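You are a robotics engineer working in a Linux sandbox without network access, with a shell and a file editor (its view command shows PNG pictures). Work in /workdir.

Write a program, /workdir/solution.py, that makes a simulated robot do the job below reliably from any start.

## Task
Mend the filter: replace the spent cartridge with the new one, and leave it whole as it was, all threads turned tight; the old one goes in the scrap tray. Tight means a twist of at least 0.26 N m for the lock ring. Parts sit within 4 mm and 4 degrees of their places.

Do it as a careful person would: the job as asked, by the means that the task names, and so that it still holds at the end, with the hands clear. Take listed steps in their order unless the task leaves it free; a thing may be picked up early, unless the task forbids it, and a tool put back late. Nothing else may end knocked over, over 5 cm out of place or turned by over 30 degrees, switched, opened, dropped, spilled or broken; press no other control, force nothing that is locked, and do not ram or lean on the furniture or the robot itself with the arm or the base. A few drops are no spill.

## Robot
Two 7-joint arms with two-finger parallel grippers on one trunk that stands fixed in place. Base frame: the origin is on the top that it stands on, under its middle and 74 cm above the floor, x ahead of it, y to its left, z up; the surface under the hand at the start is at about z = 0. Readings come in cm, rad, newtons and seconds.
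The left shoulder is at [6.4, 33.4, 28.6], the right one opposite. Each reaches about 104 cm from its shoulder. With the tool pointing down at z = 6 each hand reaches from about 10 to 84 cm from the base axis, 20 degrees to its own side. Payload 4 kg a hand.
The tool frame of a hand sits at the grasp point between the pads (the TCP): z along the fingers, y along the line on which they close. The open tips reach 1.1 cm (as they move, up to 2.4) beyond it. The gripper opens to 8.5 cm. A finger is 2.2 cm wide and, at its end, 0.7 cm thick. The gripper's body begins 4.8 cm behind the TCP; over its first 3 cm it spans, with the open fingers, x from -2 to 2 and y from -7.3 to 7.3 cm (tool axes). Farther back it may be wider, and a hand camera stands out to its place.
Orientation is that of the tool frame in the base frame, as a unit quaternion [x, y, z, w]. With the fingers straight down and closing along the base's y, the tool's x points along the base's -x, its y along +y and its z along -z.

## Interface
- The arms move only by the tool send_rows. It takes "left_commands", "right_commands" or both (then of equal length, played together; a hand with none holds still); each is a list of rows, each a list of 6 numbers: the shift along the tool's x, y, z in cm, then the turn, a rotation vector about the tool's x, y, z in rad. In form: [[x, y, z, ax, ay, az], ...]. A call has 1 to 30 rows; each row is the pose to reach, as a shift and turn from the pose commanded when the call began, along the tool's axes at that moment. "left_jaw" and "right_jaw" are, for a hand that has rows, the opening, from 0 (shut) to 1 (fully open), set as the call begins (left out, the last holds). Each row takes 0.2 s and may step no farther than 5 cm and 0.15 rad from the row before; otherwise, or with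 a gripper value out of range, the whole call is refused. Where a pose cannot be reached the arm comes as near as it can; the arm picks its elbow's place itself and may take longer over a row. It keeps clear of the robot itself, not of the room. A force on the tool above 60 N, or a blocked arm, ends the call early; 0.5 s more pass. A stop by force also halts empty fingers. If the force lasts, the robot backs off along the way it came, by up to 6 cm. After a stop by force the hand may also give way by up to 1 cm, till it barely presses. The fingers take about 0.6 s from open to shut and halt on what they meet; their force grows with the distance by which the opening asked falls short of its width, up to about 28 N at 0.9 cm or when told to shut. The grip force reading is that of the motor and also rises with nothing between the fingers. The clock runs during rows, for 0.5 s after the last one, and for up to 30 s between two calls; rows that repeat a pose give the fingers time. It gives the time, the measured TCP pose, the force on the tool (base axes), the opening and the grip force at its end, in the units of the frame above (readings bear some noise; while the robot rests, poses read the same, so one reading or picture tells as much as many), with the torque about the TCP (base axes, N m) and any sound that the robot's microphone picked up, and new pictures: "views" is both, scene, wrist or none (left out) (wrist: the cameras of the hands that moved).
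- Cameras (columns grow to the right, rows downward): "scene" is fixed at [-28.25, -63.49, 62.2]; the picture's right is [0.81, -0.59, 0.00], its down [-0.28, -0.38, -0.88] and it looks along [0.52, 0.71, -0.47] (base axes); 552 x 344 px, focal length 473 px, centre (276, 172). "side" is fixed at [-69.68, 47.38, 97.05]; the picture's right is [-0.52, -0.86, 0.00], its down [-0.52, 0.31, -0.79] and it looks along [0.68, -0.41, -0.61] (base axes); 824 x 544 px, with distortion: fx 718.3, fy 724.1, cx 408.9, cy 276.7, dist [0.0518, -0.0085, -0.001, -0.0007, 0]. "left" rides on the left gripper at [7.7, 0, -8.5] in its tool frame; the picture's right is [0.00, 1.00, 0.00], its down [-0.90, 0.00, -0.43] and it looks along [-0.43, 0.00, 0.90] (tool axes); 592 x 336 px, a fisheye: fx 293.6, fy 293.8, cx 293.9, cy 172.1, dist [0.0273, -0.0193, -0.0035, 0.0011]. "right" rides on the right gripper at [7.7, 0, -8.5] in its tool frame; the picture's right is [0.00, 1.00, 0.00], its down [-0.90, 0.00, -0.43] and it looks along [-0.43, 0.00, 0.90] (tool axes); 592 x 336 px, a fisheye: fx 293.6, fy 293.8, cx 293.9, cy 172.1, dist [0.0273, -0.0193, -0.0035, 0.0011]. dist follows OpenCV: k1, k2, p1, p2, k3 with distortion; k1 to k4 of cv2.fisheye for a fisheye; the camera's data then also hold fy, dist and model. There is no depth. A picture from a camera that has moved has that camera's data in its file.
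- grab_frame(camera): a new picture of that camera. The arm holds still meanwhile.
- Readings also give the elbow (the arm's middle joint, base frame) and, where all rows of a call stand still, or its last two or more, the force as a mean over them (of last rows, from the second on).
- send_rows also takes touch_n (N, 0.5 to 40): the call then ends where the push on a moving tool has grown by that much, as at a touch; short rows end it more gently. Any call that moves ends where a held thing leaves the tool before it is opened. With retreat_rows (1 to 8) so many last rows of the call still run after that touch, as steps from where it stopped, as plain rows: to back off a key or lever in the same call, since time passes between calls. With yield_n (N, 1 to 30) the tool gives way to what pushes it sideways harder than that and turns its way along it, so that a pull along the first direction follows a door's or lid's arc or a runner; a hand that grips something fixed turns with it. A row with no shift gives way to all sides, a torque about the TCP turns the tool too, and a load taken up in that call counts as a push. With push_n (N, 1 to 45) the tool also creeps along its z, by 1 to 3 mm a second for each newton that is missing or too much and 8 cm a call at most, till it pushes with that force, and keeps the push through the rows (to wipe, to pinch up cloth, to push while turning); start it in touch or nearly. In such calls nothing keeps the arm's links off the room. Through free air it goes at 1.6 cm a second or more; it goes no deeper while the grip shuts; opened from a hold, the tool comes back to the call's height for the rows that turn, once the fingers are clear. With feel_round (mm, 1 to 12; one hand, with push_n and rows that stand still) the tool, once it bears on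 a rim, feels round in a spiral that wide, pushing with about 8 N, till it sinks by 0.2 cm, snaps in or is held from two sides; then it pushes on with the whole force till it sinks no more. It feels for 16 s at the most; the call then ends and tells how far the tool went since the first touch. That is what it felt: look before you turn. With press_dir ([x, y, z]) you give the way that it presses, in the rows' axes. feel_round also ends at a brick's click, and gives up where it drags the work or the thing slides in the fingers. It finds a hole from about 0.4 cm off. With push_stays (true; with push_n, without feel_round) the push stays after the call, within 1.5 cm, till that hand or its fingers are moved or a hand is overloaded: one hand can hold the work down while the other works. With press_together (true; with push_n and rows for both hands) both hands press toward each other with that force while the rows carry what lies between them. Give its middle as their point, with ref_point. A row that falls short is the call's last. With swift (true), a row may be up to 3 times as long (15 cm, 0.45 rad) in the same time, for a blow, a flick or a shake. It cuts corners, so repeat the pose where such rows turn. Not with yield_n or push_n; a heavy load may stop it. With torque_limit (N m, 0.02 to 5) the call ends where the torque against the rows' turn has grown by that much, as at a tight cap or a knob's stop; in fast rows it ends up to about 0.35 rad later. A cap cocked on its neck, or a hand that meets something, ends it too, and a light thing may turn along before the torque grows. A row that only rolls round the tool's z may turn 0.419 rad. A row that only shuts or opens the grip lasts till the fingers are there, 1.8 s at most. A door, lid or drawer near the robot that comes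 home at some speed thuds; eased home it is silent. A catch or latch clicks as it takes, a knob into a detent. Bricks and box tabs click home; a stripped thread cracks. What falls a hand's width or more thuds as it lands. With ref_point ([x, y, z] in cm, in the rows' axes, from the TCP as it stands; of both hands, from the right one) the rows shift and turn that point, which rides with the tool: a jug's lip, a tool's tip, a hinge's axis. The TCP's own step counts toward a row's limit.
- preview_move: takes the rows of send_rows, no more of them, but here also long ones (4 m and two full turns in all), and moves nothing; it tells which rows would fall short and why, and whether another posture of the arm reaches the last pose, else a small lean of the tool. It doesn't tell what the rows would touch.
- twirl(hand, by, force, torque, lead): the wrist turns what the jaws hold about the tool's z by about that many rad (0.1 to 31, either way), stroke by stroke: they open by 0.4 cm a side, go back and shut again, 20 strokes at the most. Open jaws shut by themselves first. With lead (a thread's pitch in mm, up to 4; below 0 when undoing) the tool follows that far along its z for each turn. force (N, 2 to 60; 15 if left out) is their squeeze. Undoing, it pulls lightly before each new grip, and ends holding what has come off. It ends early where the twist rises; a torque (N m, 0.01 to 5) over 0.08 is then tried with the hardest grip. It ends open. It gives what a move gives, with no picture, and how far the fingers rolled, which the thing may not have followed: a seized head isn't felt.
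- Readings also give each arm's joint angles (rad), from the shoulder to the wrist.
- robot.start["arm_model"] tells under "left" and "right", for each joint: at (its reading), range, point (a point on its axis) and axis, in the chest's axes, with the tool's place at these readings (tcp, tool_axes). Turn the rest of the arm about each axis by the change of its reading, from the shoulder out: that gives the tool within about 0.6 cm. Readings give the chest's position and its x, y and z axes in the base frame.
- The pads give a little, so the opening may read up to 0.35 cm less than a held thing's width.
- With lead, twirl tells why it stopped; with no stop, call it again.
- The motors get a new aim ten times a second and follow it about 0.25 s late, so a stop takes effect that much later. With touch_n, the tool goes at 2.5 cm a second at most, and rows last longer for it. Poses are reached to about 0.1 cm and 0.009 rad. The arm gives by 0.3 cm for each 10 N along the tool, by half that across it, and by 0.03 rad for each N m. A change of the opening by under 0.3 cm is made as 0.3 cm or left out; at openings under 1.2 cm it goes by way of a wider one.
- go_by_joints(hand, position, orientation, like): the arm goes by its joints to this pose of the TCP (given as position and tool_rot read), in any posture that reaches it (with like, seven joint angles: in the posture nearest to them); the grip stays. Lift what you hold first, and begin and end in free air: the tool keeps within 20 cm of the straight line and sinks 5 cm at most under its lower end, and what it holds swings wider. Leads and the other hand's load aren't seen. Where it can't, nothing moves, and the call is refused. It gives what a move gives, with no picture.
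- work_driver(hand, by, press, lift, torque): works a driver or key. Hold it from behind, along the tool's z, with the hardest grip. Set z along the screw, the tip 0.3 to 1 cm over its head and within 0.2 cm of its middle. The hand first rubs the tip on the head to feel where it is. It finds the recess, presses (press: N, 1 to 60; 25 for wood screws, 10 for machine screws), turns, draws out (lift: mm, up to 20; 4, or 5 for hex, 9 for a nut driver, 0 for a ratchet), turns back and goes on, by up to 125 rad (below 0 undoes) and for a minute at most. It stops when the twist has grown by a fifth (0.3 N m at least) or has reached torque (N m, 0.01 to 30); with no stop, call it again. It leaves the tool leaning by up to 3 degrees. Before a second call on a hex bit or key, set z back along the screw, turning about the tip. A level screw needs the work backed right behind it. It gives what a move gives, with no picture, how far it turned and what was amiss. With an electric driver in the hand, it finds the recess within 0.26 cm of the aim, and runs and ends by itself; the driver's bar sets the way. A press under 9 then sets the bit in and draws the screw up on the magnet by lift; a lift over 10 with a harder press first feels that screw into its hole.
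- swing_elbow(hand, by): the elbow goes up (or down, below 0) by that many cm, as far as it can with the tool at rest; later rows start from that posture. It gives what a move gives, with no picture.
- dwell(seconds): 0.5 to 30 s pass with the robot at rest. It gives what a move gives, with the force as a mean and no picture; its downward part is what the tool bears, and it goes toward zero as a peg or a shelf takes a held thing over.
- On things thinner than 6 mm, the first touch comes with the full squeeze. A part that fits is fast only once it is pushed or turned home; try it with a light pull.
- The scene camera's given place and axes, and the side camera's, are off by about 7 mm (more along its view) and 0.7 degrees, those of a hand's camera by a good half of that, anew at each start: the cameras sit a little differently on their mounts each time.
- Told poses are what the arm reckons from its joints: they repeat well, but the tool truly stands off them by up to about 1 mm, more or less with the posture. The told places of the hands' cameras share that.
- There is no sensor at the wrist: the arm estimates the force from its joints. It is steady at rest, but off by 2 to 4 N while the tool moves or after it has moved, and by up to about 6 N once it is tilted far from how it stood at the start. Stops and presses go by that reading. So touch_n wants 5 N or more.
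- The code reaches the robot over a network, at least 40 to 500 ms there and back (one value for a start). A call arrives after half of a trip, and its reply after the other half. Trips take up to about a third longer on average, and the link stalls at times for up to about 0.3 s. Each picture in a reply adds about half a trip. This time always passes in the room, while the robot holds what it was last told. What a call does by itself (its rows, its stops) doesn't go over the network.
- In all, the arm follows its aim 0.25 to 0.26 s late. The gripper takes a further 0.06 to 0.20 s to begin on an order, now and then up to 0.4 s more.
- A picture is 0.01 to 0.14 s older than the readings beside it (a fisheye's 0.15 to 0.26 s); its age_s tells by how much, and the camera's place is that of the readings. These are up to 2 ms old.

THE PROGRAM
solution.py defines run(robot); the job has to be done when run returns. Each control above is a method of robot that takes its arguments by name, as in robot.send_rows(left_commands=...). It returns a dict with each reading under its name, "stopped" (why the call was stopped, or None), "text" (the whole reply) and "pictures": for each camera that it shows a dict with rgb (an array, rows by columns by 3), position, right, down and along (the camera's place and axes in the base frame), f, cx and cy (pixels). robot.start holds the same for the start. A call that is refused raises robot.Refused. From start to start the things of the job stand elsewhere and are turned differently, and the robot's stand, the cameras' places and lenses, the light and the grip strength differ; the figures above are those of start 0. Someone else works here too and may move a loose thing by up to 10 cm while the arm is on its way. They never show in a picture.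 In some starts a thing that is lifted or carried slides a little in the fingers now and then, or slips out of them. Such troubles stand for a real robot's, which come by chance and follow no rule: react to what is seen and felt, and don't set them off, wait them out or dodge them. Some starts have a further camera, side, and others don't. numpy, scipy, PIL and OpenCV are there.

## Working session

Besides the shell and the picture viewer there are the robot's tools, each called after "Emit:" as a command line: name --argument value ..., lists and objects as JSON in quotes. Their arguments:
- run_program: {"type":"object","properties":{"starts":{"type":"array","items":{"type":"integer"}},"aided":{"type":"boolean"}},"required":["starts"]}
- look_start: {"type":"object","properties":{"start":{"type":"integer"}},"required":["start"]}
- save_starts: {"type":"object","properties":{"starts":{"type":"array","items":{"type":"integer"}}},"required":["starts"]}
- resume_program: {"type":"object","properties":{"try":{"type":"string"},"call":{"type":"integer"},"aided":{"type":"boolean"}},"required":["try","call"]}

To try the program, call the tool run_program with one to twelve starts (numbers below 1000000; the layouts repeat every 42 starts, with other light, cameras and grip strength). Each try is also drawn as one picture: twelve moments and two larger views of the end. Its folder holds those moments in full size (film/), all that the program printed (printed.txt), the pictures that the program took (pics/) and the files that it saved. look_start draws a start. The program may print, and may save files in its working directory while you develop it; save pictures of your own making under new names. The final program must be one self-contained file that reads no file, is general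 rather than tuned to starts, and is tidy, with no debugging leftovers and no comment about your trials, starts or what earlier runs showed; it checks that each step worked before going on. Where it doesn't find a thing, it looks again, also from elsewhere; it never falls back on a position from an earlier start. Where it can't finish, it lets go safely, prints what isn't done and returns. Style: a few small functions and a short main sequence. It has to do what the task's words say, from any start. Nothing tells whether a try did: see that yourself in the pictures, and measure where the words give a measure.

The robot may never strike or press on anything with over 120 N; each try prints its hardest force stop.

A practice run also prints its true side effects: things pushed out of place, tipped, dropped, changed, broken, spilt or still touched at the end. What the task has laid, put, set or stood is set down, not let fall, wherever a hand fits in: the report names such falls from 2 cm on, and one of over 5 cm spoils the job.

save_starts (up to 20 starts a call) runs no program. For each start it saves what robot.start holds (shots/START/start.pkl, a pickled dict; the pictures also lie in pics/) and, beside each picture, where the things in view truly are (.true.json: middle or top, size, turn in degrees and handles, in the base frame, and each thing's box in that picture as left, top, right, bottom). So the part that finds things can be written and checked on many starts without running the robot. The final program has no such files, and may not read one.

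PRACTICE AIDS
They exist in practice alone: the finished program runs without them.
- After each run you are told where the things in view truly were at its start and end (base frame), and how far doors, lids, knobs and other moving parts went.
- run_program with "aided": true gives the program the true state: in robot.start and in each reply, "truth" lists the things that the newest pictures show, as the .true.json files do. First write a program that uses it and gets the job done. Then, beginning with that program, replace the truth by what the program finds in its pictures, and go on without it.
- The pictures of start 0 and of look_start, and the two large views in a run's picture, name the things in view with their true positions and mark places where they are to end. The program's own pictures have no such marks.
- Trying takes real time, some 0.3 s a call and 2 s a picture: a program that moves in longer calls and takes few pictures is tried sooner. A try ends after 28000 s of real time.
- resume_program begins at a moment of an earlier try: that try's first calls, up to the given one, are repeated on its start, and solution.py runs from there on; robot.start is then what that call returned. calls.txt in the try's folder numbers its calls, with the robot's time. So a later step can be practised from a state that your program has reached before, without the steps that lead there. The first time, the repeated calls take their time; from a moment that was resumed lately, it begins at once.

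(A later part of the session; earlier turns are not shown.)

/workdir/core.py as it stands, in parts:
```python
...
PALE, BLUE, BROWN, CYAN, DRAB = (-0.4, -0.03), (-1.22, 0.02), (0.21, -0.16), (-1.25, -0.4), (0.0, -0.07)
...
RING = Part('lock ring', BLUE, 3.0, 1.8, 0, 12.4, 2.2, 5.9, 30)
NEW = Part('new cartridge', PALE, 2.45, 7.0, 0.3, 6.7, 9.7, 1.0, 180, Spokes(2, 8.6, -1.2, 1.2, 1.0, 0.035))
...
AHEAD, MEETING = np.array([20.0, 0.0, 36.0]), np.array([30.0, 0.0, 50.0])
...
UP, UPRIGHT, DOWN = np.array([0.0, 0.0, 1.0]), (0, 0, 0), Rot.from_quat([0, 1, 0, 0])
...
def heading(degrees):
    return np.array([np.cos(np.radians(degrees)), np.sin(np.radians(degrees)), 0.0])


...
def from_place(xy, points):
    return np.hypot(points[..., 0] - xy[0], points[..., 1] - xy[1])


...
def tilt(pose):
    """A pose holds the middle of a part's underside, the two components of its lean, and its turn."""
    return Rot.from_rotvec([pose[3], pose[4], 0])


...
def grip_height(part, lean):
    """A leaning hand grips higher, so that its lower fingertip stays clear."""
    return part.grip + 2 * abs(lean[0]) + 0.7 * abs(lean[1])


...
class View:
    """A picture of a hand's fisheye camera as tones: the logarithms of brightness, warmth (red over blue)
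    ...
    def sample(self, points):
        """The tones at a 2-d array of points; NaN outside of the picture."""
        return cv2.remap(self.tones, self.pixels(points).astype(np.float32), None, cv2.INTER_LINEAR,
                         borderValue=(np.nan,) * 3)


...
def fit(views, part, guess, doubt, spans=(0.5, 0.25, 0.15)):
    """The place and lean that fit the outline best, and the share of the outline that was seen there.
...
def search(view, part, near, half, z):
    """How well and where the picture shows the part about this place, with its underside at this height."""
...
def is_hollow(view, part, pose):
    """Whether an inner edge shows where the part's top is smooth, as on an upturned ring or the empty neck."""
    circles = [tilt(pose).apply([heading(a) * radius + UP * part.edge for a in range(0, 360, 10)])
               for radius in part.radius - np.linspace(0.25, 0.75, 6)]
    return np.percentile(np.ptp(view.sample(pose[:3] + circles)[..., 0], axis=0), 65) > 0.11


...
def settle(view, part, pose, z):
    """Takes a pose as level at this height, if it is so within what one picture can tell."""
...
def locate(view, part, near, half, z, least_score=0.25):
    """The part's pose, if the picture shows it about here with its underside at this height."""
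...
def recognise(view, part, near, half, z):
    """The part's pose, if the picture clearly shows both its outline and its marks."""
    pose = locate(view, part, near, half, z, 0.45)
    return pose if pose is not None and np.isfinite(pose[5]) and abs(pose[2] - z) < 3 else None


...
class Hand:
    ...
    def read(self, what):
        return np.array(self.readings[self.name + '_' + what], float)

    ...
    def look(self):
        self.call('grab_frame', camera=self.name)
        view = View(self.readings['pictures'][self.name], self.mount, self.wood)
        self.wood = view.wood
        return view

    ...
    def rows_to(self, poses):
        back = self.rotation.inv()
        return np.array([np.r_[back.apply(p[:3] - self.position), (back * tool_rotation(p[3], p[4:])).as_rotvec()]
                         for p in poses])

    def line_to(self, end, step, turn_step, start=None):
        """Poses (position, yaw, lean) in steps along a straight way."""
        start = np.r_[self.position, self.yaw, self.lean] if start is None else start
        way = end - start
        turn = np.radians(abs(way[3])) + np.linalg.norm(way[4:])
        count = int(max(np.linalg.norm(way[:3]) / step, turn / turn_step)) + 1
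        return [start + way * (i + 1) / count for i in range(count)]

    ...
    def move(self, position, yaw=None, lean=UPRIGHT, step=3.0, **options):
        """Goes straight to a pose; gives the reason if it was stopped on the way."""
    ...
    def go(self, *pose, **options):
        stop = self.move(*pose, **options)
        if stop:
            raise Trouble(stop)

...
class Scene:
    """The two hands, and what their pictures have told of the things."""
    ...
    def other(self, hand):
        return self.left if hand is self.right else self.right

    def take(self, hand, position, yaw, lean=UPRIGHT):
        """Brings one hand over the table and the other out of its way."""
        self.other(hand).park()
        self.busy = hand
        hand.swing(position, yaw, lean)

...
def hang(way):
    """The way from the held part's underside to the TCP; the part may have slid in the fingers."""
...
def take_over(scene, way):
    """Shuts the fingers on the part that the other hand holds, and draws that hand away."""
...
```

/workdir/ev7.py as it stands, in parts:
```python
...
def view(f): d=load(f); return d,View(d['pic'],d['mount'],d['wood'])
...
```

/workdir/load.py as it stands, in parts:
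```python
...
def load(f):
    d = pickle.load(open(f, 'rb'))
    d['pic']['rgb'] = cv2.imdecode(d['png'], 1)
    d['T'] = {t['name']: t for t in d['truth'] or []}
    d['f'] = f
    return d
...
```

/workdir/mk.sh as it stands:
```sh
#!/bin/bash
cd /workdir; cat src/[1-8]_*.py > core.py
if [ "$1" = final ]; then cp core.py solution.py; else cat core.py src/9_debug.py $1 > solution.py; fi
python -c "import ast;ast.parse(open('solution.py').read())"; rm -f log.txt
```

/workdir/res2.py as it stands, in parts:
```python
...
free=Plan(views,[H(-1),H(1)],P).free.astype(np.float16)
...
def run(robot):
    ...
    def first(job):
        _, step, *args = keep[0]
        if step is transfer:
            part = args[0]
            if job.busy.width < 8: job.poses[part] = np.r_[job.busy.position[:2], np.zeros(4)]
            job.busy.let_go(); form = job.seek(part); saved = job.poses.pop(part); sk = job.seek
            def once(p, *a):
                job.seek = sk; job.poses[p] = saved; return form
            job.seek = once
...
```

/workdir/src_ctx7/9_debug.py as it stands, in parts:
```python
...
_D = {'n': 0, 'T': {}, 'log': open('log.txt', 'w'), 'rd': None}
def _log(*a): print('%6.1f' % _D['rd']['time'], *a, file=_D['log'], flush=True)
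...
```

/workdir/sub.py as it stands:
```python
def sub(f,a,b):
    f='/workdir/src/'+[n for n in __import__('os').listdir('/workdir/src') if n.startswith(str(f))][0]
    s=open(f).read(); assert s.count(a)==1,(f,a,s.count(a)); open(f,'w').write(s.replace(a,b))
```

Emit:
resume_program --try "048_start81" --call 98 --aided true

```text
start 81: the program ran to its end; ended at 1185 s after 333 calls; force stops 0; side effects: none; picture: runs/054_start81/film.png
truly, at the start (base frame, cm): new cartridge middle [5.7, -17.0, 4.3], turned -41.0 degrees; grit sieve middle [16.5, 3.0, 16.6], turned -90.0 degrees; filter lid middle [16.5, 3.0, 18.9], turned -90.0 degrees; scrap top [16.5, 19.5, 0.4], turned -90.0 degrees; leaflet middle [45.4, -2.9, 13.3], turned -90.0 degrees; water filter middle [15.0, 3.0, 8.6], turned -90.0 degrees
truly, at the end (base frame, cm): new cartridge middle [5.7, -17.0, 4.3], turned -41.0 degrees; grit sieve middle [33.1, 27.9, 1.0], turned -90.0 degrees; filter lid middle [23.9, -13.0, 2.0], turned -90.0 degrees; lock ring middle [-0.9, 14.8, 0.9], turned -100.0 degrees; spent cartridge middle [16.5, 3.0, 11.0], turned -90.0 degrees; scrap top [16.5, 19.5, 0.4], turned -90.0 degrees; juice bottle middle [31.5, -46.5, 6.4], turned -90.0 degrees; juice bottle middle [31.5, -55.0, 6.4], turned -90.0 degrees; leaflet middle [47.9, 57.0, 13.3], turned -90.0 degrees; juice bottle middle [23.5, -46.5, 6.4], turned -90.0 degrees; juice bottle middle [23.5, -55.0, 6.4], turned -90.0 degrees; pusher middle [28.0, 56.0, 4.5], turned -90.0 degrees; strainer basket middle [25.0, 44.5, 3.7], turned -90.0 degrees; juice bottle middle [15.5, -46.5, 6.4], turned -90.0 degrees; juice bottle middle [15.5, -55.0, 6.4], turned -90.0 degrees
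Looking again: stopped in row 9 (right hand): the force on the tool changed by as much as was asked; the commanded pose now lies on the row's line, as far along as the tool got
Looking again: the pose is out of reach
Looking again: the pose is out of reach
Looking again: the pose is out of reach
Looking again: the pose is out of reach
Looking again: the pose is out of reach
Looking again: the pose is out of reach
Looking again: the pose is out of reach
Looking again: the pose is out of reach
Stopped: the lock ring could not be put in the filter. Not done: put the lock ring on; turn the lock ring tight
```

```bash
cd /workdir && cut -c1-170 $(ls -d runs/* | tail -1)/log.txt | tail -n +12 | head -60
```

```text
 352.2   v008 loc [-0.98 13.9   0.  ] tilt 0 turn 0 err [ 0.02 -0.    0.  ] tilt 180 yaw -93.0 
 358.7 WAY lock ring in the filter right yaw -105 -105.0 pitch 0 w 5.9 goal [16.56  2.97 12.85] room 1.2 previews 1
 358.7   v009 fil [16.56  3.01  0.  ] tilt 0 turn 0 err [0.06 0.01 0.  ] tilt 0 yaw -90.0 
 361.7   v010 loc [-0.86 13.93  0.  ] tilt 0 turn 0 err [0.14 0.03 0.  ] tilt 180 yaw -93.0 
 371.2   v011 loc [-0.97 13.93  0.  ] tilt 0 turn 0 err [0.03 0.03 0.  ] tilt 180 yaw -93.0 
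 374.0   v012 loc [-0.96 13.93  0.  ] tilt 0 turn 0 err [0.04 0.03 0.  ] tilt 180 yaw -93.0 
 380.4   hang loc used [0. 0. 0.] true [ 0.01 -0.04 -0.02] 180
 411.7   hang loc used [0. 0. 0.] true [ 0.    0.03 -0.05] 180
 425.3   stop send_rows right [-0.93 13.99  2.23] w 5.97 stopped in row 10 (right hand): the force on the tool changed by as much as was asked; the 
 425.3   LETGO right [-0.93 13.99  2.23] w 5.97 force 25.4
 457.5   v017 loc [-0.78 14.1   0.03] tilt 0 turn 0 err [ 0.12 -0.    0.03] tilt 180 yaw -98.0 
 460.2 WAY lock ring in the filter right yaw -105 -105.0 pitch 0 w 5.9 goal [16.56  3.01 12.85] room 1.4 previews 1
 460.2   v018 fil [16.58  3.02  0.  ] tilt 0 turn 0 err [0.08 0.02 0.  ] tilt 0 yaw -90.0 
 463.3   v019 loc [-0.83 14.09  0.03] tilt 0 turn 0 err [ 0.07 -0.01  0.03] tilt 180 yaw -98.0 
 472.9   v020 loc [-0.88 14.07  0.03] tilt 0 turn 0 err [ 0.02 -0.03  0.03] tilt 180 yaw -98.0 
 475.7   v021 loc [-0.87 14.06  0.03] tilt 0 turn 0 err [ 0.03 -0.04  0.03] tilt 180 yaw -98.0 
 482.3   hang loc used [0. 0. 0.] true [-0.01 -0.05  0.03] 180
 510.1   hang loc used [ 0.   -0.49 -0.41] true [ 0.02 -0.02 -0.14] 179
 523.8   stop send_rows right [-0.85 14.63  2.31] w 5.84 stopped in row 11 (right hand): the force on the tool changed by as much as was asked; the 
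 523.8   LETGO right [-0.85 14.63  2.31] w 5.84 force 25.8
 524.9   stop send_rows right [-0.85 14.63  2.31] w 5.84 stopped in row 3 (right hand): the force on the tool changed by as much as was asked; the  
 554.5   v026 loc [-0.45 14.18 -2.08] tilt 16 turn 0 err [ 0.35 -0.42 -2.08] tilt 180 yaw -105.0 BAD
 558.0 WAY lock ring in the filter right yaw -75 -75.0 pitch 0 w 5.9 goal [16.58  3.02 12.85] room 1.2 previews 1
 558.0   v027 fil [16.59  2.95  0.  ] tilt 0 turn 0 err [ 0.09 -0.05  0.  ] tilt 0 yaw -90.0 
 562.0   v028 loc [-0.24 13.87 -2.08] tilt 0 turn 0 err [ 0.56 -0.73 -2.08] tilt 180 yaw -105.0 BAD
 572.7   v029 loc [-0.76 14.49 -0.06] tilt 5 turn 0 err [ 0.04 -0.11 -0.06] tilt 180 yaw -105.0 
 574.8   v030 loc [-0.79 14.57 -0.06] tilt 0 turn 0 err [ 0.01 -0.03 -0.06] tilt 180 yaw -105.0 
 581.3   hang loc used [ 0.   -0.36 -0.35] true [-0.02  0.11 -0.02] 180
 612.9   hang loc used [0. 0. 0.] true [-0.03  0.13 -0.01] 180
 626.4   stop send_rows right [-0.78 14.62  2.14] w 5.91 stopped in row 10 (right hand): the force on the tool changed by as much as was asked; the 
 626.4   LETGO right [-0.78 14.62  2.14] w 5.91 force 25.0
 659.4   v035 loc [-0.67 14.66 -1.21] tilt 9 turn 0 err [ 0.13 -0.04 -1.21] tilt 180 yaw -103.0 BAD
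 662.9 WAY lock ring in the filter right yaw -75 -75.0 pitch 0 w 5.9 goal [16.59  2.95 12.85] room 1.6 previews 1
 662.9   v036 fil [16.62  2.98  0.  ] tilt 0 turn 0 err [ 0.12 -0.02  0.  ] tilt 0 yaw -90.0 
 665.8   v037 loc [-0.67 14.55 -1.21] tilt 0 turn 0 err [ 0.13 -0.15 -1.21] tilt 180 yaw -103.0 BAD
 675.9   v038 loc [-0.8  14.77  0.05] tilt 0 turn 0 err [0.   0.07 0.05] tilt 180 yaw -103.0 
 678.2   v039 loc [-0.79 14.72  0.05] tilt 0 turn 0 err [0.01 0.02 0.05] tilt 180 yaw -103.0 
 684.8   hang loc used [0. 0. 0.] true [ 0.03 -0.05 -0.12] 180
 716.9   hang loc used [0. 0. 0.] true [-0.05 -0.02 -0.12] 180
 730.5   stop send_rows right [-0.83 14.76  2.33] w 5.87 stopped in row 10 (right hand): the force on the tool changed by as much as was asked; the 
 730.5   LETGO right [-0.83 14.76  2.33] w 5.87 force 25.7
 763.7   v044 loc [-0.82 14.81  0.13] tilt 0 turn 0 err [-0.02  0.01  0.13] tilt 180 yaw -103.0 
 767.2 WAY lock ring in the filter right yaw -75 -75.0 pitch 0 w 5.9 goal [16.62  2.98 12.85] room 1.8 previews 1
 767.2   v045 fil [16.56  2.98  0.  ] tilt 0 turn 0 err [ 0.06 -0.02  0.  ] tilt 0 yaw -90.0 
 770.3   v046 loc [-0.79 14.8   0.13] tilt 0 turn 0 err [0.01 0.   0.13] tilt 180 yaw -103.0 
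 780.0   v047 loc [-0.79 14.82  0.13] tilt 0 turn 0 err [0.01 0.02 0.13] tilt 180 yaw -103.0 
 782.8   v048 loc [-0.82 14.85  0.13] tilt 0 turn 0 err [-0.02  0.05  0.13] tilt 180 yaw -103.0 
 789.5   hang loc used [0. 0. 0.] true [-0.01 -0.09 -0.12] 180
 818.9   hang loc used [0. 0. 0.] true [ 0.02 -0.06 -0.2 ] 180
 832.4   stop send_rows right [-0.79 14.79  2.37] w 5.87 stopped in row 10 (right hand): the force on the tool changed by as much as was asked; the 
 832.4   LETGO right [-0.79 14.79  2.37] w 5.87 force 25.0
 865.7   v053 loc [-0.76 14.76  0.17] tilt 0 turn 0 err [0.04 0.06 0.17] tilt 180 yaw -100.0 
 869.2 WAY lock ring in the filter right yaw -75 -75.0 pitch 0 w 5.9 goal [16.56  2.98 12.85] room 1.7 previews 1
 869.2   v054 fil [16.55  2.98  0.  ] tilt 0 turn 0 err [ 0.05 -0.02  0.  ] tilt 0 yaw -90.0 
 872.2   v055 loc [-0.72 14.78  0.17] tilt 0 turn 0 err [0.08 0.08 0.17] tilt 180 yaw -100.0 
 881.9   v056 loc [-0.77 14.8   0.17] tilt 0 turn 0 err [0.03 0.1  0.17] tilt 180 yaw -100.0 
 884.7   v057 loc [-0.79 14.79  0.17] tilt 0 turn 0 err [0.01 0.09 0.17] tilt 180 yaw -100.0 
 891.4   hang loc used [0. 0. 0.] true [-0.04 -0.1  -0.2 ] 180
 924.2   hang loc used [0.   0.25 0.  ] true [-0.1   0.24 -0.16] 180
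 937.8   stop send_rows right [-0.81 14.48  2.35] w 5.84 stopped in row 10 (right hand): the force on the tool changed by as much as was asked; the 
```

```bash
cd /workdir && cat > x.py <<'E'
def run(robot):
    robot.start.setdefault('arm_model', {k: {'point': [[0, 0, 0], [6.3, 33.4 * s, 0]]} for k, s in (('left', 1), ('right', -1))})
    robot.start.update(robot.dwell(seconds=0.5))
    scene = Scene(robot); _D['rd'] = scene.left.readings
    def st(tag, h, s): print(tag, h.name, s, h.position, 'yaw %.0f' % h.yaw, h.lean, 'q', h.read('joint angles'), 'elb', h.read('elbow'))
    for holder in scene.hands:
        taker = scene.other(holder)
        for M in ([30, 0, 50],):
            M = np.array(M, float)
            scene.take(holder, AHEAD, holder.side * 100)
            st('a', holder, holder.move(AHEAD, holder.side * 180))
            st('b', holder, holder.move(M, holder.side * 270, (0, -np.pi / 2, 0)))
            out = heading(taker.side * 90); point = holder.position + out * 2.6
            for yaw, roll in ((180, 1), (0, -1)):
                att = taker.side * yaw, (taker.side * roll * np.pi / 2, 0, 0)
                for d in (20, 8, 0):
                    rows = taker.rows_to(taker.line_to(np.r_[point + out * d, att[0], att[1]], 99, 2.0))
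                    print(yaw, d, robot.preview_move(**{taker.name + '_commands': rows.tolist()})['text'][:330])
E
./mk.sh x.py
```

```text
(no output)
```

Emit:
resume_program --try "048_start81" --call 98 --aided true

```text
start 81: the program ran to its end; ended at 309 s after 22 calls; force stops 0; side effects: none; picture: runs/055_start81/film.png
truly, at the start (base frame, cm): new cartridge middle [5.7, -17.0, 4.3], turned -41.0 degrees; grit sieve middle [16.5, 3.0, 16.6], turned -90.0 degrees; filter lid middle [16.5, 3.0, 18.9], turned -90.0 degrees; scrap top [16.5, 19.5, 0.4], turned -90.0 degrees; leaflet middle [45.4, -2.9, 13.3], turned -90.0 degrees; water filter middle [15.0, 3.0, 8.6], turned -90.0 degrees
truly, at the end (base frame, cm): new cartridge middle [5.7, -17.0, 4.3], turned -41.0 degrees; grit sieve middle [33.1, 27.9, 1.0], turned -90.0 degrees; filter lid middle [23.9, -13.0, 2.0], turned -90.0 degrees; lock ring middle [2.2, 7.5, 0.9], turned -115.0 degrees; spent cartridge middle [16.5, 3.0, 11.0], turned -90.0 degrees; scrap top [16.5, 19.5, 0.4], turned -90.0 degrees; juice bottle middle [31.5, -46.5, 6.4], turned -90.0 degrees; juice bottle middle [31.5, -55.0, 6.4], turned -90.0 degrees; juice bottle middle [23.5, -46.5, 6.4], turned -90.0 degrees; juice bottle middle [23.5, -55.0, 6.4], turned -90.0 degrees; juice bottle middle [15.5, -46.5, 6.4], turned -90.0 degrees; juice bottle middle [15.5, -55.0, 6.4], turned -90.0 degrees; leaflet middle [45.4, -2.9, 13.3], turned -90.0 degrees
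a right None [19.94 -0.02 35.97] yaw -180 [0. 0. 0.] q [ 1.18  0.11  0.02  1.57  0.    1.46 -1.16] elb [  8.19 -29.01  70.4 ]
b right None [30.02 -0.12 49.96] yaw -270 [ 0.   -1.57  0.  ] q [ 0.52 -0.01  0.44  2.29 -1.62  1.51 -0.85] elb [  6.3 -33.5  70.7]
180 20 left hand would fall short: row 1, 2 (row 1: joint 6 at its end (1 is at the shoulder); short by 7.5 cm and 0.593 rad; another posture of the arm reaches the last pose)
180 8 left hand would fall short: row 1 (row 1: joint 6 at its end (1 is at the shoulder); short by 9.1 cm and 0.506 rad; another posture of the arm reaches the last pose)
180 0 every row is in reach
0 20 every row is in reach
0 8 every row is in reach
0 0 every row is in reach
a left None [20.06  0.02 36.03] yaw 180 [ 0.01 -0.    0.  ] q [ 1.17  0.1   0.01  1.58 -0.01  1.46 -1.16] elb [ 8.2  29.11 70.41]
b left None [30.03  0.02 49.99] yaw 270 [ 0.   -1.57  0.  ] q [ 0.52  0.    0.44  2.29 -1.62  1.52 -0.85] elb [ 6.6  33.4  70.69]
180 20 right hand would fall short: row 1, 2 (row 1: joint 6 at its end (1 is at the shoulder); short by 7.4 cm and 0.576 rad; another posture of the arm reaches the last pose)
180 8 right hand would fall short: row 1, 2 (row 1: joint 6 at its end (1 is at the shoulder); short by 10.5 cm and 0.559 rad; another posture of the arm reaches the last pose)
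180 0 every row is in reach
0 20 every row is in reach
0 8 every row is in reach
0 0 every row is in reach
```

```bash
cd /workdir && python - <<'E'
from sub import sub
sub(6,'''    out, attitude = heading(taker.side * 90), (taker.side * 180, (taker.side * np.pi / 2, 0, 0))
    point = holder.position + out * (grip_height(RING, way.lean) + RING.grip - RING.edge)
    taker.go(point + out * 8, *attitude)
    taker.go(point, *attitude, step=0.5, touch_n=12)
    return take_over(scene, way._replace(hand=taker, yaw=taker.side * 100, lean=UPRIGHT, end_yaw=taker.side * 100))
''','''    out, lean = heading(taker.side * 90), (holder.side * np.pi / 2, 0, 0)
    point = holder.position + out * (grip_height(RING, way.lean) + RING.grip - RING.edge)
    taker.go(point + out * 8, 0, lean)
    taker.go(point, 0, lean, step=0.5, touch_n=12)
    return take_over(scene, way._replace(hand=taker, yaw=0, lean=UPRIGHT, end_yaw=0))
''')
sub(2,"    pose = flat if flat_share > 0.75 * free_share else settle(view, part, free, z)","    pose = flat if flat_share > 0.75 * free_share or free[2] < -0.3 else settle(view, part, free, z)")
E
./mk.sh && python res2.py 048_start81 262 '[3,6,7]' > x.py && sed -i 's/if job.busy.width < 8: job.poses/job.poses/' x.py && ./mk.sh x.py
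```

```text
(no output)
```

Emit:
resume_program --try "048_start81" --call 98 --aided true

```text
start 81: the program ran to its end; ended at 706 s after 183 calls; force stops 0; side effects: none; picture: runs/056_start81/film.png
truly, at the start (base frame, cm): new cartridge middle [5.7, -17.0, 4.3], turned -41.0 degrees; grit sieve middle [16.5, 3.0, 16.6], turned -90.0 degrees; filter lid middle [16.5, 3.0, 18.9], turned -90.0 degrees; scrap top [16.5, 19.5, 0.4], turned -90.0 degrees; leaflet middle [45.4, -2.9, 13.3], turned -90.0 degrees; water filter middle [15.0, 3.0, 8.6], turned -90.0 degrees
truly, at the end (base frame, cm): new cartridge middle [5.7, -17.0, 4.3], turned -41.0 degrees; grit sieve middle [33.1, 27.9, 1.0], turned -90.0 degrees; filter lid middle [23.9, -13.0, 2.0], turned -90.0 degrees; lock ring middle [16.5, 3.0, 13.3], turned 159.0 degrees; spent cartridge middle [16.6, 3.0, 11.0], turned -92.0 degrees; scrap top [16.5, 19.5, 0.4], turned -90.0 degrees; juice bottle middle [31.5, -46.5, 6.4], turned -90.0 degrees; juice bottle middle [31.5, -55.0, 6.4], turned -90.0 degrees; leaflet middle [47.9, 57.0, 13.3], turned -90.0 degrees; juice bottle middle [23.5, -46.5, 6.4], turned -90.0 degrees; juice bottle middle [23.5, -55.0, 6.4], turned -90.0 degrees; pusher middle [28.0, 56.0, 4.5], turned -90.0 degrees; strainer basket middle [25.0, 44.5, 3.7], turned -90.0 degrees; juice bottle middle [15.5, -46.5, 6.4], turned -90.0 degrees; juice bottle middle [15.5, -55.0, 6.4], turned -90.0 degrees
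Looking again: stopped in row 9 (right hand): the force on the tool changed by as much as was asked; the commanded pose now lies on the row's line, as far along as the tool got
Looking again: the pose is out of reach
The filter is mended.
```

```bash
cd /workdir && cut -c1-170 $(ls -d runs/* | tail -1)/log.txt | tail -n +12 | head -40
```

```text
 380.2   v009 loc [2.12 7.94 0.  ] tilt 0 turn 0 err [0.12 0.04 0.  ] tilt 180 yaw -125.0 
 393.7 WAY lock ring aside right yaw -75 -15 pitch 0,-0.2 w 5.9 goal [30. 14.  0.] room -2.7 previews 5
 396.1   v010 loc [2.19 7.97 0.  ] tilt 0 turn 0 err [0.19 0.07 0.  ] tilt 180 yaw -125.0 
 405.7   v011 loc [2.07 7.9  0.  ] tilt 0 turn 0 err [ 0.07 -0.    0.  ] tilt 180 yaw -125.0 
 408.6   v012 loc [2.1  7.92 0.  ] tilt 0 turn 0 err [0.1  0.02 0.  ] tilt 180 yaw -125.0 
 421.0   hang loc used [0. 0. 0.] true [-0.06  0.02 -0.1 ] 180
 434.6   stop send_rows right [30.01 13.91  2.39] w 5.87 stopped in row 10 (right hand): the force on the tool changed by as much as was asked; the 
 439.1   v014 loc [30.01 13.87  0.  ] tilt 0 turn 0 err [ 0.11 -0.03  0.  ] tilt 180 yaw -66.0 
 445.1 WAY lock ring in the filter right yaw 15 15.0 pitch 0 w 5.9 goal [16.56  2.97 12.85] room 0.3 previews 1
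 445.1   v015 fil [16.6   2.97  0.  ] tilt 0 turn 0 err [ 0.1  -0.03  0.  ] tilt 0 yaw -90.0 
 447.8   v016 loc [30.04 13.92  0.  ] tilt 0 turn 0 err [0.14 0.02 0.  ] tilt 180 yaw -66.0 
 457.5   v017 loc [29.96 13.87  0.  ] tilt 0 turn 0 err [ 0.06 -0.03  0.  ] tilt 180 yaw -66.0 
 460.4   v018 loc [29.98 13.87  0.  ] tilt 0 turn 0 err [ 0.08 -0.03  0.  ] tilt 180 yaw -66.0 
 466.9   hang loc used [ 0.    0.   -0.27] true [-0.02 -0.02 -0.02] 180
 513.2   hang loc used [-0.25  0.    0.  ] true [-0.09  0.01  0.04] 1
 521.7   stop send_rows left [16.65  3.02 15.  ] w 5.91 stopped in row 10 (left hand): the force on the tool changed by as much as was asked; the  
 526.2   v022 loc [16.38  3.13 12.85] tilt 0 turn 0 err [-0.12  0.13  0.05] tilt 0 yaw -4.0 
 539.4   v023 loc [16.57  2.96 12.85] tilt 0 turn 0 err [ 0.07 -0.04  0.05] tilt 0 yaw -4.0 
 544.0   v024 loc [16.57  2.91 12.85] tilt 0 turn 0 err [ 0.07 -0.09  0.05] tilt 0 yaw -4.0 
 546.8   v025 loc [16.56  2.93 12.85] tilt 0 turn 0 err [ 0.06 -0.07  0.05] tilt 0 yaw -4.0 
 595.7   stop twirl right [16.51  3.04 14.63] w 7.39 the twist at the wrist rose to the torque asked for 9.233
 610.5   v026 loc [16.6   2.94 12.4 ] tilt 0 turn 0 err [ 0.1  -0.06  0.  ] tilt 0 yaw 170.0 
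 615.2   v027 loc [16.59  2.96 12.4 ] tilt 0 turn 0 err [ 0.09 -0.04  0.  ] tilt 0 yaw 170.0 
 618.0   v028 loc [16.56  2.93 12.4 ] tilt 0 turn 0 err [ 0.06 -0.07  0.  ] tilt 0 yaw 170.0 
 632.5   stop send_rows left [21.83  9.18 19.46] w 0.0 stopped in row 7 (left hand): the force on the tool changed by as much as was asked; the c 
 650.2 TWISTS 0.38
 665.7 TWISTS 0.51
 681.1 TWISTS 0.60
```

```bash
cd /workdir && head -12 runs/056_start81/log.txt | cut -c1-150; cat > t1.py <<'E'
import sys; from load import *
for run in sorted(glob.glob('runs/056*')+glob.glob('runs/048*')+glob.glob('runs/041*')):
    last=None; out=[]
    for f in sorted(glob.glob(f'{run}/v*.pkl')):
        d=pickle.load(open(f,'rb')); T={t['name']:t for t in d['truth'] or []}
        if 'lock ring' in T and 12<T['lock ring']['centre'][2]<14.2:
            r=T['lock ring']; k=(r['yaw'],r['centre'][2])
            if k!=last: out.append(k)
            last=k
    print(run[5:],out)
print(r)
E
python t1.py
```

```text
 271.3   v001 loc [2.38 7.63 0.  ] tilt 0 turn 0 err [0.18 0.13 0.  ] tilt 180 yaw -115.0 
 277.7 WAY lock ring aside right yaw -135 -135 pitch 0,-0.4 w 5.9 goal [-5. 14.  0.] room -1.4 previews 1
 279.9   v002 loc [2.48 7.6  0.  ] tilt 0 turn 0 err [0.28 0.1  0.  ] tilt 180 yaw -115.0 
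 287.1   stop send_rows right [ 6.04 11.38 14.82] w 8.51 stopped in row 9 (right hand): the force on the tool changed by as much as was asked; the  
 293.4   v003 loc [2.35 7.64 0.  ] tilt 0 turn 0 err [0.15 0.14 0.  ] tilt 180 yaw -115.0 
 306.7 WAY lock ring aside right yaw -75 -45 pitch 0,-0.4 w 5.9 goal [-1. 14.  0.] room -1.8 previews 3
 309.6   v004 loc [2.34 7.52 0.  ] tilt 0 turn 0 err [0.14 0.02 0.  ] tilt 180 yaw -115.0 
 319.2   v005 loc [2.3  7.47 0.  ] tilt 0 turn 0 err [ 0.1  -0.03  0.  ] tilt 180 yaw -115.0 
 322.1   v006 loc [2.25 7.46 0.  ] tilt 0 turn 0 err [ 0.05 -0.04  0.  ] tilt 180 yaw -115.0 
 335.9   hang loc used [0. 0. 0.] true [ 0.    0.04 -0.06] 180
 348.2   LETGO right [2.29 7.57 6.43] w 5.97 force 24.4
 380.2   v009 loc [2.12 7.94 0.  ] tilt 0 turn 0 err [0.12 0.04 0.  ] tilt 180 yaw -125.0 
041_start67 [(-90.0, 13.3), (-89.0, 13.7), (84.0, 13.3), (77.0, 13.3)]
041_start68 [(-90.0, 13.3), (-88.0, 13.7), (89.0, 13.3), (76.0, 13.3)]
041_start69 [(-90.0, 13.3), (88.0, 13.7), (-100.0, 13.3), (-112.0, 13.3)]
041_start71 [(-90.0, 13.3), (-89.0, 13.7), (87.0, 13.3), (77.0, 13.3)]
041_start72 [(-90.0, 13.3), (-88.0, 13.7), (87.0, 13.3), (76.0, 13.3)]
041_start73 [(-90.0, 13.3), (89.0, 13.7), (-102.0, 13.3), (-108.0, 13.3)]
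041_start74 [(-90.0, 13.3), (-92.0, 13.7), (78.0, 13.3), (73.0, 13.3)]
041_start75 [(-90.0, 13.3), (87.0, 13.7), (-101.0, 13.3), (-110.0, 13.3)]
041_start76 [(-90.0, 13.3), (-89.0, 13.7), (84.0, 13.3), (78.0, 13.3)]
041_start78 [(-90.0, 13.3), (-88.0, 13.7), (88.0, 13.3), (77.0, 13.3)]
041_start79 [(-90.0, 13.3), (92.0, 13.7), (-92.0, 13.3), (-103.0, 13.3)]
041_start80 [(-90.0, 13.3), (-90.0, 13.7), (84.0, 13.3), (76.0, 13.3)]
048_start81 [(-90.0, 13.3)]
048_start82 [(-90.0, 13.3), (-89.0, 13.7), (86.0, 13.3), (68.0, 13.3)]
048_start83 [(-90.0, 13.3), (88.0, 13.7), (-97.0, 13.3), (-113.0, 13.3)]
048_start85 [(-90.0, 13.3), (91.0, 13.7), (-95.0, 13.3), (-111.0, 13.3)]
048_start86 [(-90.0, 13.3), (-95.0, 13.7), (77.0, 13.3), (66.0, 13.3)]
048_start87 [(-90.0, 13.3), (-84.0, 13.7), (91.0, 13.3), (74.0, 13.3)]
048_start88 [(-90.0, 13.3), (92.0, 13.7), (-93.0, 13.3), (-108.0, 13.3)]
048_start89 [(-90.0, 13.3), (-89.0, 13.7), (86.0, 13.3), (70.0, 13.3)]
048_start90 [(-90.0, 13.3), (84.0, 13.7), (-103.0, 13.3), (-114.0, 13.3)]
048_start92 [(-90.0, 13.3), (92.0, 13.7), (-92.0, 13.3), (-105.0, 13.3)]
048_start93 [(-90.0, 13.3), (-88.0, 13.7), (88.0, 13.3), (75.0, 13.3)]
048_start94 [(-90.0, 13.3), (-87.0, 13.7), (88.0, 13.3), (71.0, 13.3)]
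056_start81 [(-4.0, 13.7), (170.0, 13.3)]
{'name': 'lock ring', 'centre': [16.5, 3.0, 13.3], 'size': [6.0, 5.8, 1.8], 'yaw': 170.0, 'tilt': 0, 'foot_top_z': [12.4, 14.2]}
```

```bash
cd /workdir
./mk.sh; cat > t2.py <<'E'
import sys; from load import *; import core as C; from core import *
from multiprocessing import Pool
np.set_printoptions(precision=2,suppress=True)
def one(f):
    d=load(f); t=d['T'].get('lock ring')
    if not t: return
    v=View(d['pic'],d['mount'],d['wood']); c=np.array(t['centre'])-[0,0,0.9]
    if abs(d['p'][2]-c[2]-2.4)>1.2: return
    exp=d['p']-UP*2.2
    pose,share=fit([v],RING,np.r_[exp,0,0],(0.1,0.1,0.6,0,0))
    slid=(pose[:3]-exp)*(share>0.4); p=exp+np.where(np.abs(slid)>0.25,slid,0)
    circles=[[heading(a)*r+UP*1.8 for a in range(0,360,10)] for r in 3-np.linspace(0.25,0.75,6)]
    u=np.ptp(v.sample(p+np.array(circles))[...,0],axis=0)
    return f[5:],t['tilt'],np.percentile(u,[35,50,65]),np.isnan(u).sum()
if __name__=='__main__':
    fs=sorted(glob.glob('runs/0[345]*/v*hang_loc.pkl'))
    R=[r for r in Pool(2).map(one,fs) if r]
    for flip in (0,1):
        Q=[r for r in R if (r[1]>90)==flip]; M=np.array([r[2] for r in Q])
        print(flip,len(Q)); print(np.nanpercentile(M,[0,5,25,50,75,95,100],axis=0).T, max(r[3] for r in Q))
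        for r in sorted(Q,key=lambda r:r[2][2]*(1 if flip else -1))[:5]: print(r)
E
time python t2.py
```

```text
0 48
[[0.02 0.03 0.03 0.04 0.05 0.07 0.1 ]
 [0.02 0.04 0.05 0.06 0.07 0.11 0.14]
 [0.03 0.05 0.08 0.08 0.1  0.16 0.23]] 0
('041_start71/v029_right_hang_loc.pkl', 1, array([0.07, 0.11, 0.23]), np.int64(0))
('048_start83/v028_right_hang_loc.pkl', 0, array([0.1 , 0.14, 0.18]), np.int64(0))
('048_start82/v028_right_hang_loc.pkl', 1, array([0.05, 0.14, 0.17]), np.int64(0))
('048_start88/v029_right_hang_loc.pkl', 0, array([0.08, 0.09, 0.15]), np.int64(0))
('048_start90/v028_right_hang_loc.pkl', 1, array([0.06, 0.09, 0.15]), np.int64(0))
1 22
[[0.23 0.24 0.42 0.49 0.51 0.53 0.58]
 [0.33 0.35 0.48 0.55 0.59 0.63 0.66]
 [0.4  0.43 0.56 0.62 0.69 0.78 0.79]] 0
('056_start81/v020_right_hang_loc.pkl', 180, array([0.3 , 0.34, 0.4 ]), np.int64(0))
('056_start81/v013_right_hang_loc.pkl', 180, array([0.23, 0.33, 0.43]), np.int64(0))
('054_start81/v024_right_hang_loc.pkl', 179, array([0.33, 0.43, 0.5 ]), np.int64(0))
('054_start81/v068_right_hang_loc.pkl', 180, array([0.38, 0.47, 0.52]), np.int64(0))
('054_start81/v023_right_hang_loc.pkl', 180, array([0.46, 0.5 , 0.54]), np.int64(0))
real	0m4.471s
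user	0m7.697s
sys	0m0.333s
```

```bash
cd /workdir && python - <<'E'
from sub import sub
sub(2,'''def is_hollow(view, part, pose):
    """Whether an inner edge shows where the part's top is smooth, as on an upturned ring or the empty neck."""
    circles = [tilt(pose).apply([heading(a) * radius + UP * part.edge for a in range(0, 360, 10)])
               for radius in part.radius - np.linspace(0.25, 0.75, 6)]
    return np.percentile(np.ptp(view.sample(pose[:3] + circles)[..., 0], axis=0), 65) > 0.11
''','''def unevenness(view, part, pose):
    """How the brightness varies across the border of a part's top, all round. An inner edge raises it."""
    circles = [tilt(pose).apply([heading(a) * radius + UP * part.edge for a in range(0, 360, 10)])
               for radius in part.radius - np.linspace(0.25, 0.75, 6)]
    return np.ptp(view.sample(pose[:3] + circles)[..., 0], axis=0)


def is_empty_neck(view, pose):
    return abs(pose[2] - NEW.seat) < 4 and np.percentile(unevenness(view, NEW, pose), 65) > 0.11
''')
sub(2,"if part is NEW and abs(pose[2] - NEW.seat) < 4 and is_hollow(view, NEW, pose):","if part is NEW and is_empty_neck(view, pose):")
sub(6,'''    return is_hollow(way.hand.look(), RING, np.r_[way.hand.position - hang(way), 0, 0])
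''','''    """Whether the ring in the fingers shows its hollow side."""
    pose = np.r_[way.hand.position - hang(way), 0, 0]
    return np.median(unevenness(way.hand.look(), RING, pose)) > 0.22
''')
sub(2,'''    spread = np.array([0.12 + 0.2 * abs(colour[0]), 0.13])
    return np.nan_to_num(np.exp(-(((tone[..., 1:] - colour) / spread) ** 2).sum(-1))) * (tone[..., 0] > -0.9)
''','''    light, warm, red = np.moveaxis(tone, -1, 0)
    distance = np.hypot((warm - colour.warm) / colour.spread, (red - colour.red) / 0.13)
    return np.nan_to_num(np.exp(-distance ** 2)) * (light > -0.9)
''')
sub(2,"< (PALE[0] + BLUE[0]) / 2","< PALE.warm - 2 * PALE.spread")
sub(1,'''PALE, BLUE, BROWN, CYAN, DRAB = (-0.4, -0.03), (-1.22, 0.02), (0.21, -0.16), (-1.25, -0.4), (0.0, -0.07)
''','''PALE, BLUE, BROWN = Colour(-0.4, -0.03, 0.2), Colour(-1.1, 0.04, 0.5), Colour(0.21, -0.16, 0.16)
CYAN, DRAB = Colour(-1.25, -0.4, 0.37), Colour(0.0, -0.07, 0.12)
''')
sub(1,"Spokes = namedtuple(","Colour = namedtuple('Colour', 'warm red spread')\nSpokes = namedtuple(")
E
./mk.sh; cat > t2.py <<'E'
import sys; from load import *; import core as C; from core import *
from multiprocessing import Pool
np.set_printoptions(precision=2,suppress=True)
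COL=[Colour(-1.22,0.02,0.364),Colour(-1.1,0.04,0.5),Colour(-1.1,0.05,0.6)]
def one(f):
    d=load(f); t=d['T'].get('lock ring')
    if not t: return
    v=View(d['pic'],d['mount'],d['wood']); c=np.array(t['centre'])-[0,0,0.9]
    far='viewsof' in f
    if far:
        pts=np.array([[c+UP*1.8+heading(a)*r for a in range(0,360,10)] for r in (2.1,2.6)]); tone=v.sample(pts)
        if np.isnan(tone).any() or (tone[...,1]<-0.55).mean()<0.8: return
    out=[]; z=0 if c[2]<1 else round(c[2],1) if not far else 12.4
    for col in COL:
        P=RING._replace(colour=col)
        p=recognise(v,P,c+[3,2,0],12,z) if far else locate(v,P,c+[.3,.2,0],3,z)
        out.append([9,9] if p is None else [np.linalg.norm(p[:2]-c[:2]),abs(p[2]-c[2])])
    return f[5:],far,t['tilt']>90,np.array(out)
if __name__=='__main__':
    fs=sorted(sum([glob.glob(f'runs/{r}*/v*{k}.pkl') for r in ('048','041_start7','049','051','054','056') for k in ('see_loc','viewsof_x')],[]))
    R=[r for r in Pool(2).map(one,fs) if r]
    for far in (0,1):
      for flip in (0,1):
        Q=[r for r in R if r[2]==flip and r[1]==far]; M=np.array([r[3] for r in Q])
        print('far',far,'flip',flip,len(Q),'missed',(M[...,0]>8).sum(0),'xy>.3',((M[...,0]>.3)&(M[...,0]<8)).sum(0),'z>.3',((M[...,1]>.3)&(M[...,0]<8)).sum(0),'med',np.median(M[...,0],0))
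E
time python t2.py
```

```text
far 0 flip 0 275 missed [0 0 0] xy>.3 [0 0 0] z>.3 [0 0 0] med [0.12 0.12 0.12]
far 0 flip 1 66 missed [0 0 0] xy>.3 [1 2 2] z>.3 [0 0 0] med [0.07 0.07 0.07]
far 1 flip 0 74 missed [13  2  2] xy>.3 [6 6 6] z>.3 [0 0 0] med [0.18 0.14 0.14]
far 1 flip 1 48 missed [23  2  0] xy>.3 [ 2 11 12] z>.3 [0 2 6] med [0.33 0.19 0.18]
real	2m53.287s
user	5m36.127s
sys	0m1.890s
```

```bash
cd /workdir && cat > t2.py <<'E'
import sys; from load import *; import core as C; from core import *
from multiprocessing import Pool
np.set_printoptions(precision=2,suppress=True)
def one(f):
    d=load(f); t=d['T'].get('lock ring')
    v=View(d['pic'],d['mount'],d['wood']); c=np.array(t['centre'])-[0,0,0.9] if t else np.array([99,99,0])
    best=(0,None)
    for reg in ((d['p'],24,0),((19,3),8,12.4),((19,3),8,17.2)):
        s,g=search(v,RING,*reg)
        top=g[:3]+UP*1.8; sight=top-v.eye; at_true=v.eye+sight*(c[2]+1.8-v.eye[2])/sight[2]
        if from_place(c,at_true)>3.5 and s>best[0]: best=(s,g[:3])
    return best[0],f[5:],best[1]
if __name__=='__main__':
    fs=sorted(sum([glob.glob(f'runs/{r}*/v*{k}.pkl') for r in ('048','041','039') for k in ('viewsof_x','prepare_*')],[]))
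    R=sorted(Pool(2).map(one,fs),key=lambda r:-r[0]); print(len(R))
    for r in R[:10]: print('%.2f'%r[0],*r[1:])
E
time python t2.py
```

```text
288
0.12 048_start89/v043_left_viewsof_x.pkl [-11.57   6.95   0.  ]
0.11 041_start75/v067_left_viewsof_x.pkl [1.58 3.02 0.  ]
0.11 048_start90/v054_left_prepare_new.pkl [2.6 1.  0. ]
0.10 048_start90/v039_left_prepare_new.pkl [2.3  0.94 0.  ]
0.10 048_start94/v054_left_viewsof_x.pkl [  9.03 -10.27   0.  ]
0.10 048_start90/v043_left_viewsof_x.pkl [2.07 4.96 0.  ]
0.10 039_start66/v018_left_viewsof_x.pkl [3.84 0.95 0.  ]
0.09 041_start73/v018_left_viewsof_x.pkl [3.77 0.86 0.  ]
0.09 048_start93/v063_right_prepare_lid.pkl [-2.21 15.16  0.  ]
0.09 048_start82/v032_right_prepare_spe.pkl [-6.2  -2.24  0.  ]
real	0m14.838s
user	0m23.823s
sys	0m4.107s
```

```bash
cd /workdir && cat > x.py <<'E'
PLANS = {1: [('lock', False, 2, 0.45), ('lock', True, 2, 0.55)],
         2: [('lid', False, 2, 0.4), ('sieve', False, 2, 0.4)],
         4: [('sieve', True, 2, 0.6), ('lid', True, 2, 0.6)],
         5: [('lock', False, 2, 0.35), ('spent', False, 2, 0.45), ('new', True, 2, 0.55)],
         6: [('lid', False, 2, 0.25), ('lock', False, 2, 0.55), ('sieve', True, 2, 0.75)],
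         8: [('sieve', False, 2, 0.55), ('lock', True, 2, 0.7), ('lid', True, 2, 0.45)]}
_up = is_upturned
def is_upturned(way):
    r = _up(way); _log('UPTURNED', r)
    if re.findall(r'start(\d+)', os.getcwd())[-1] in ('3', '9') and not _D.get('forced'):
        _D['forced'] = True; return True
    return r
E
./mk.sh x.py
```

```text
(no output)
```

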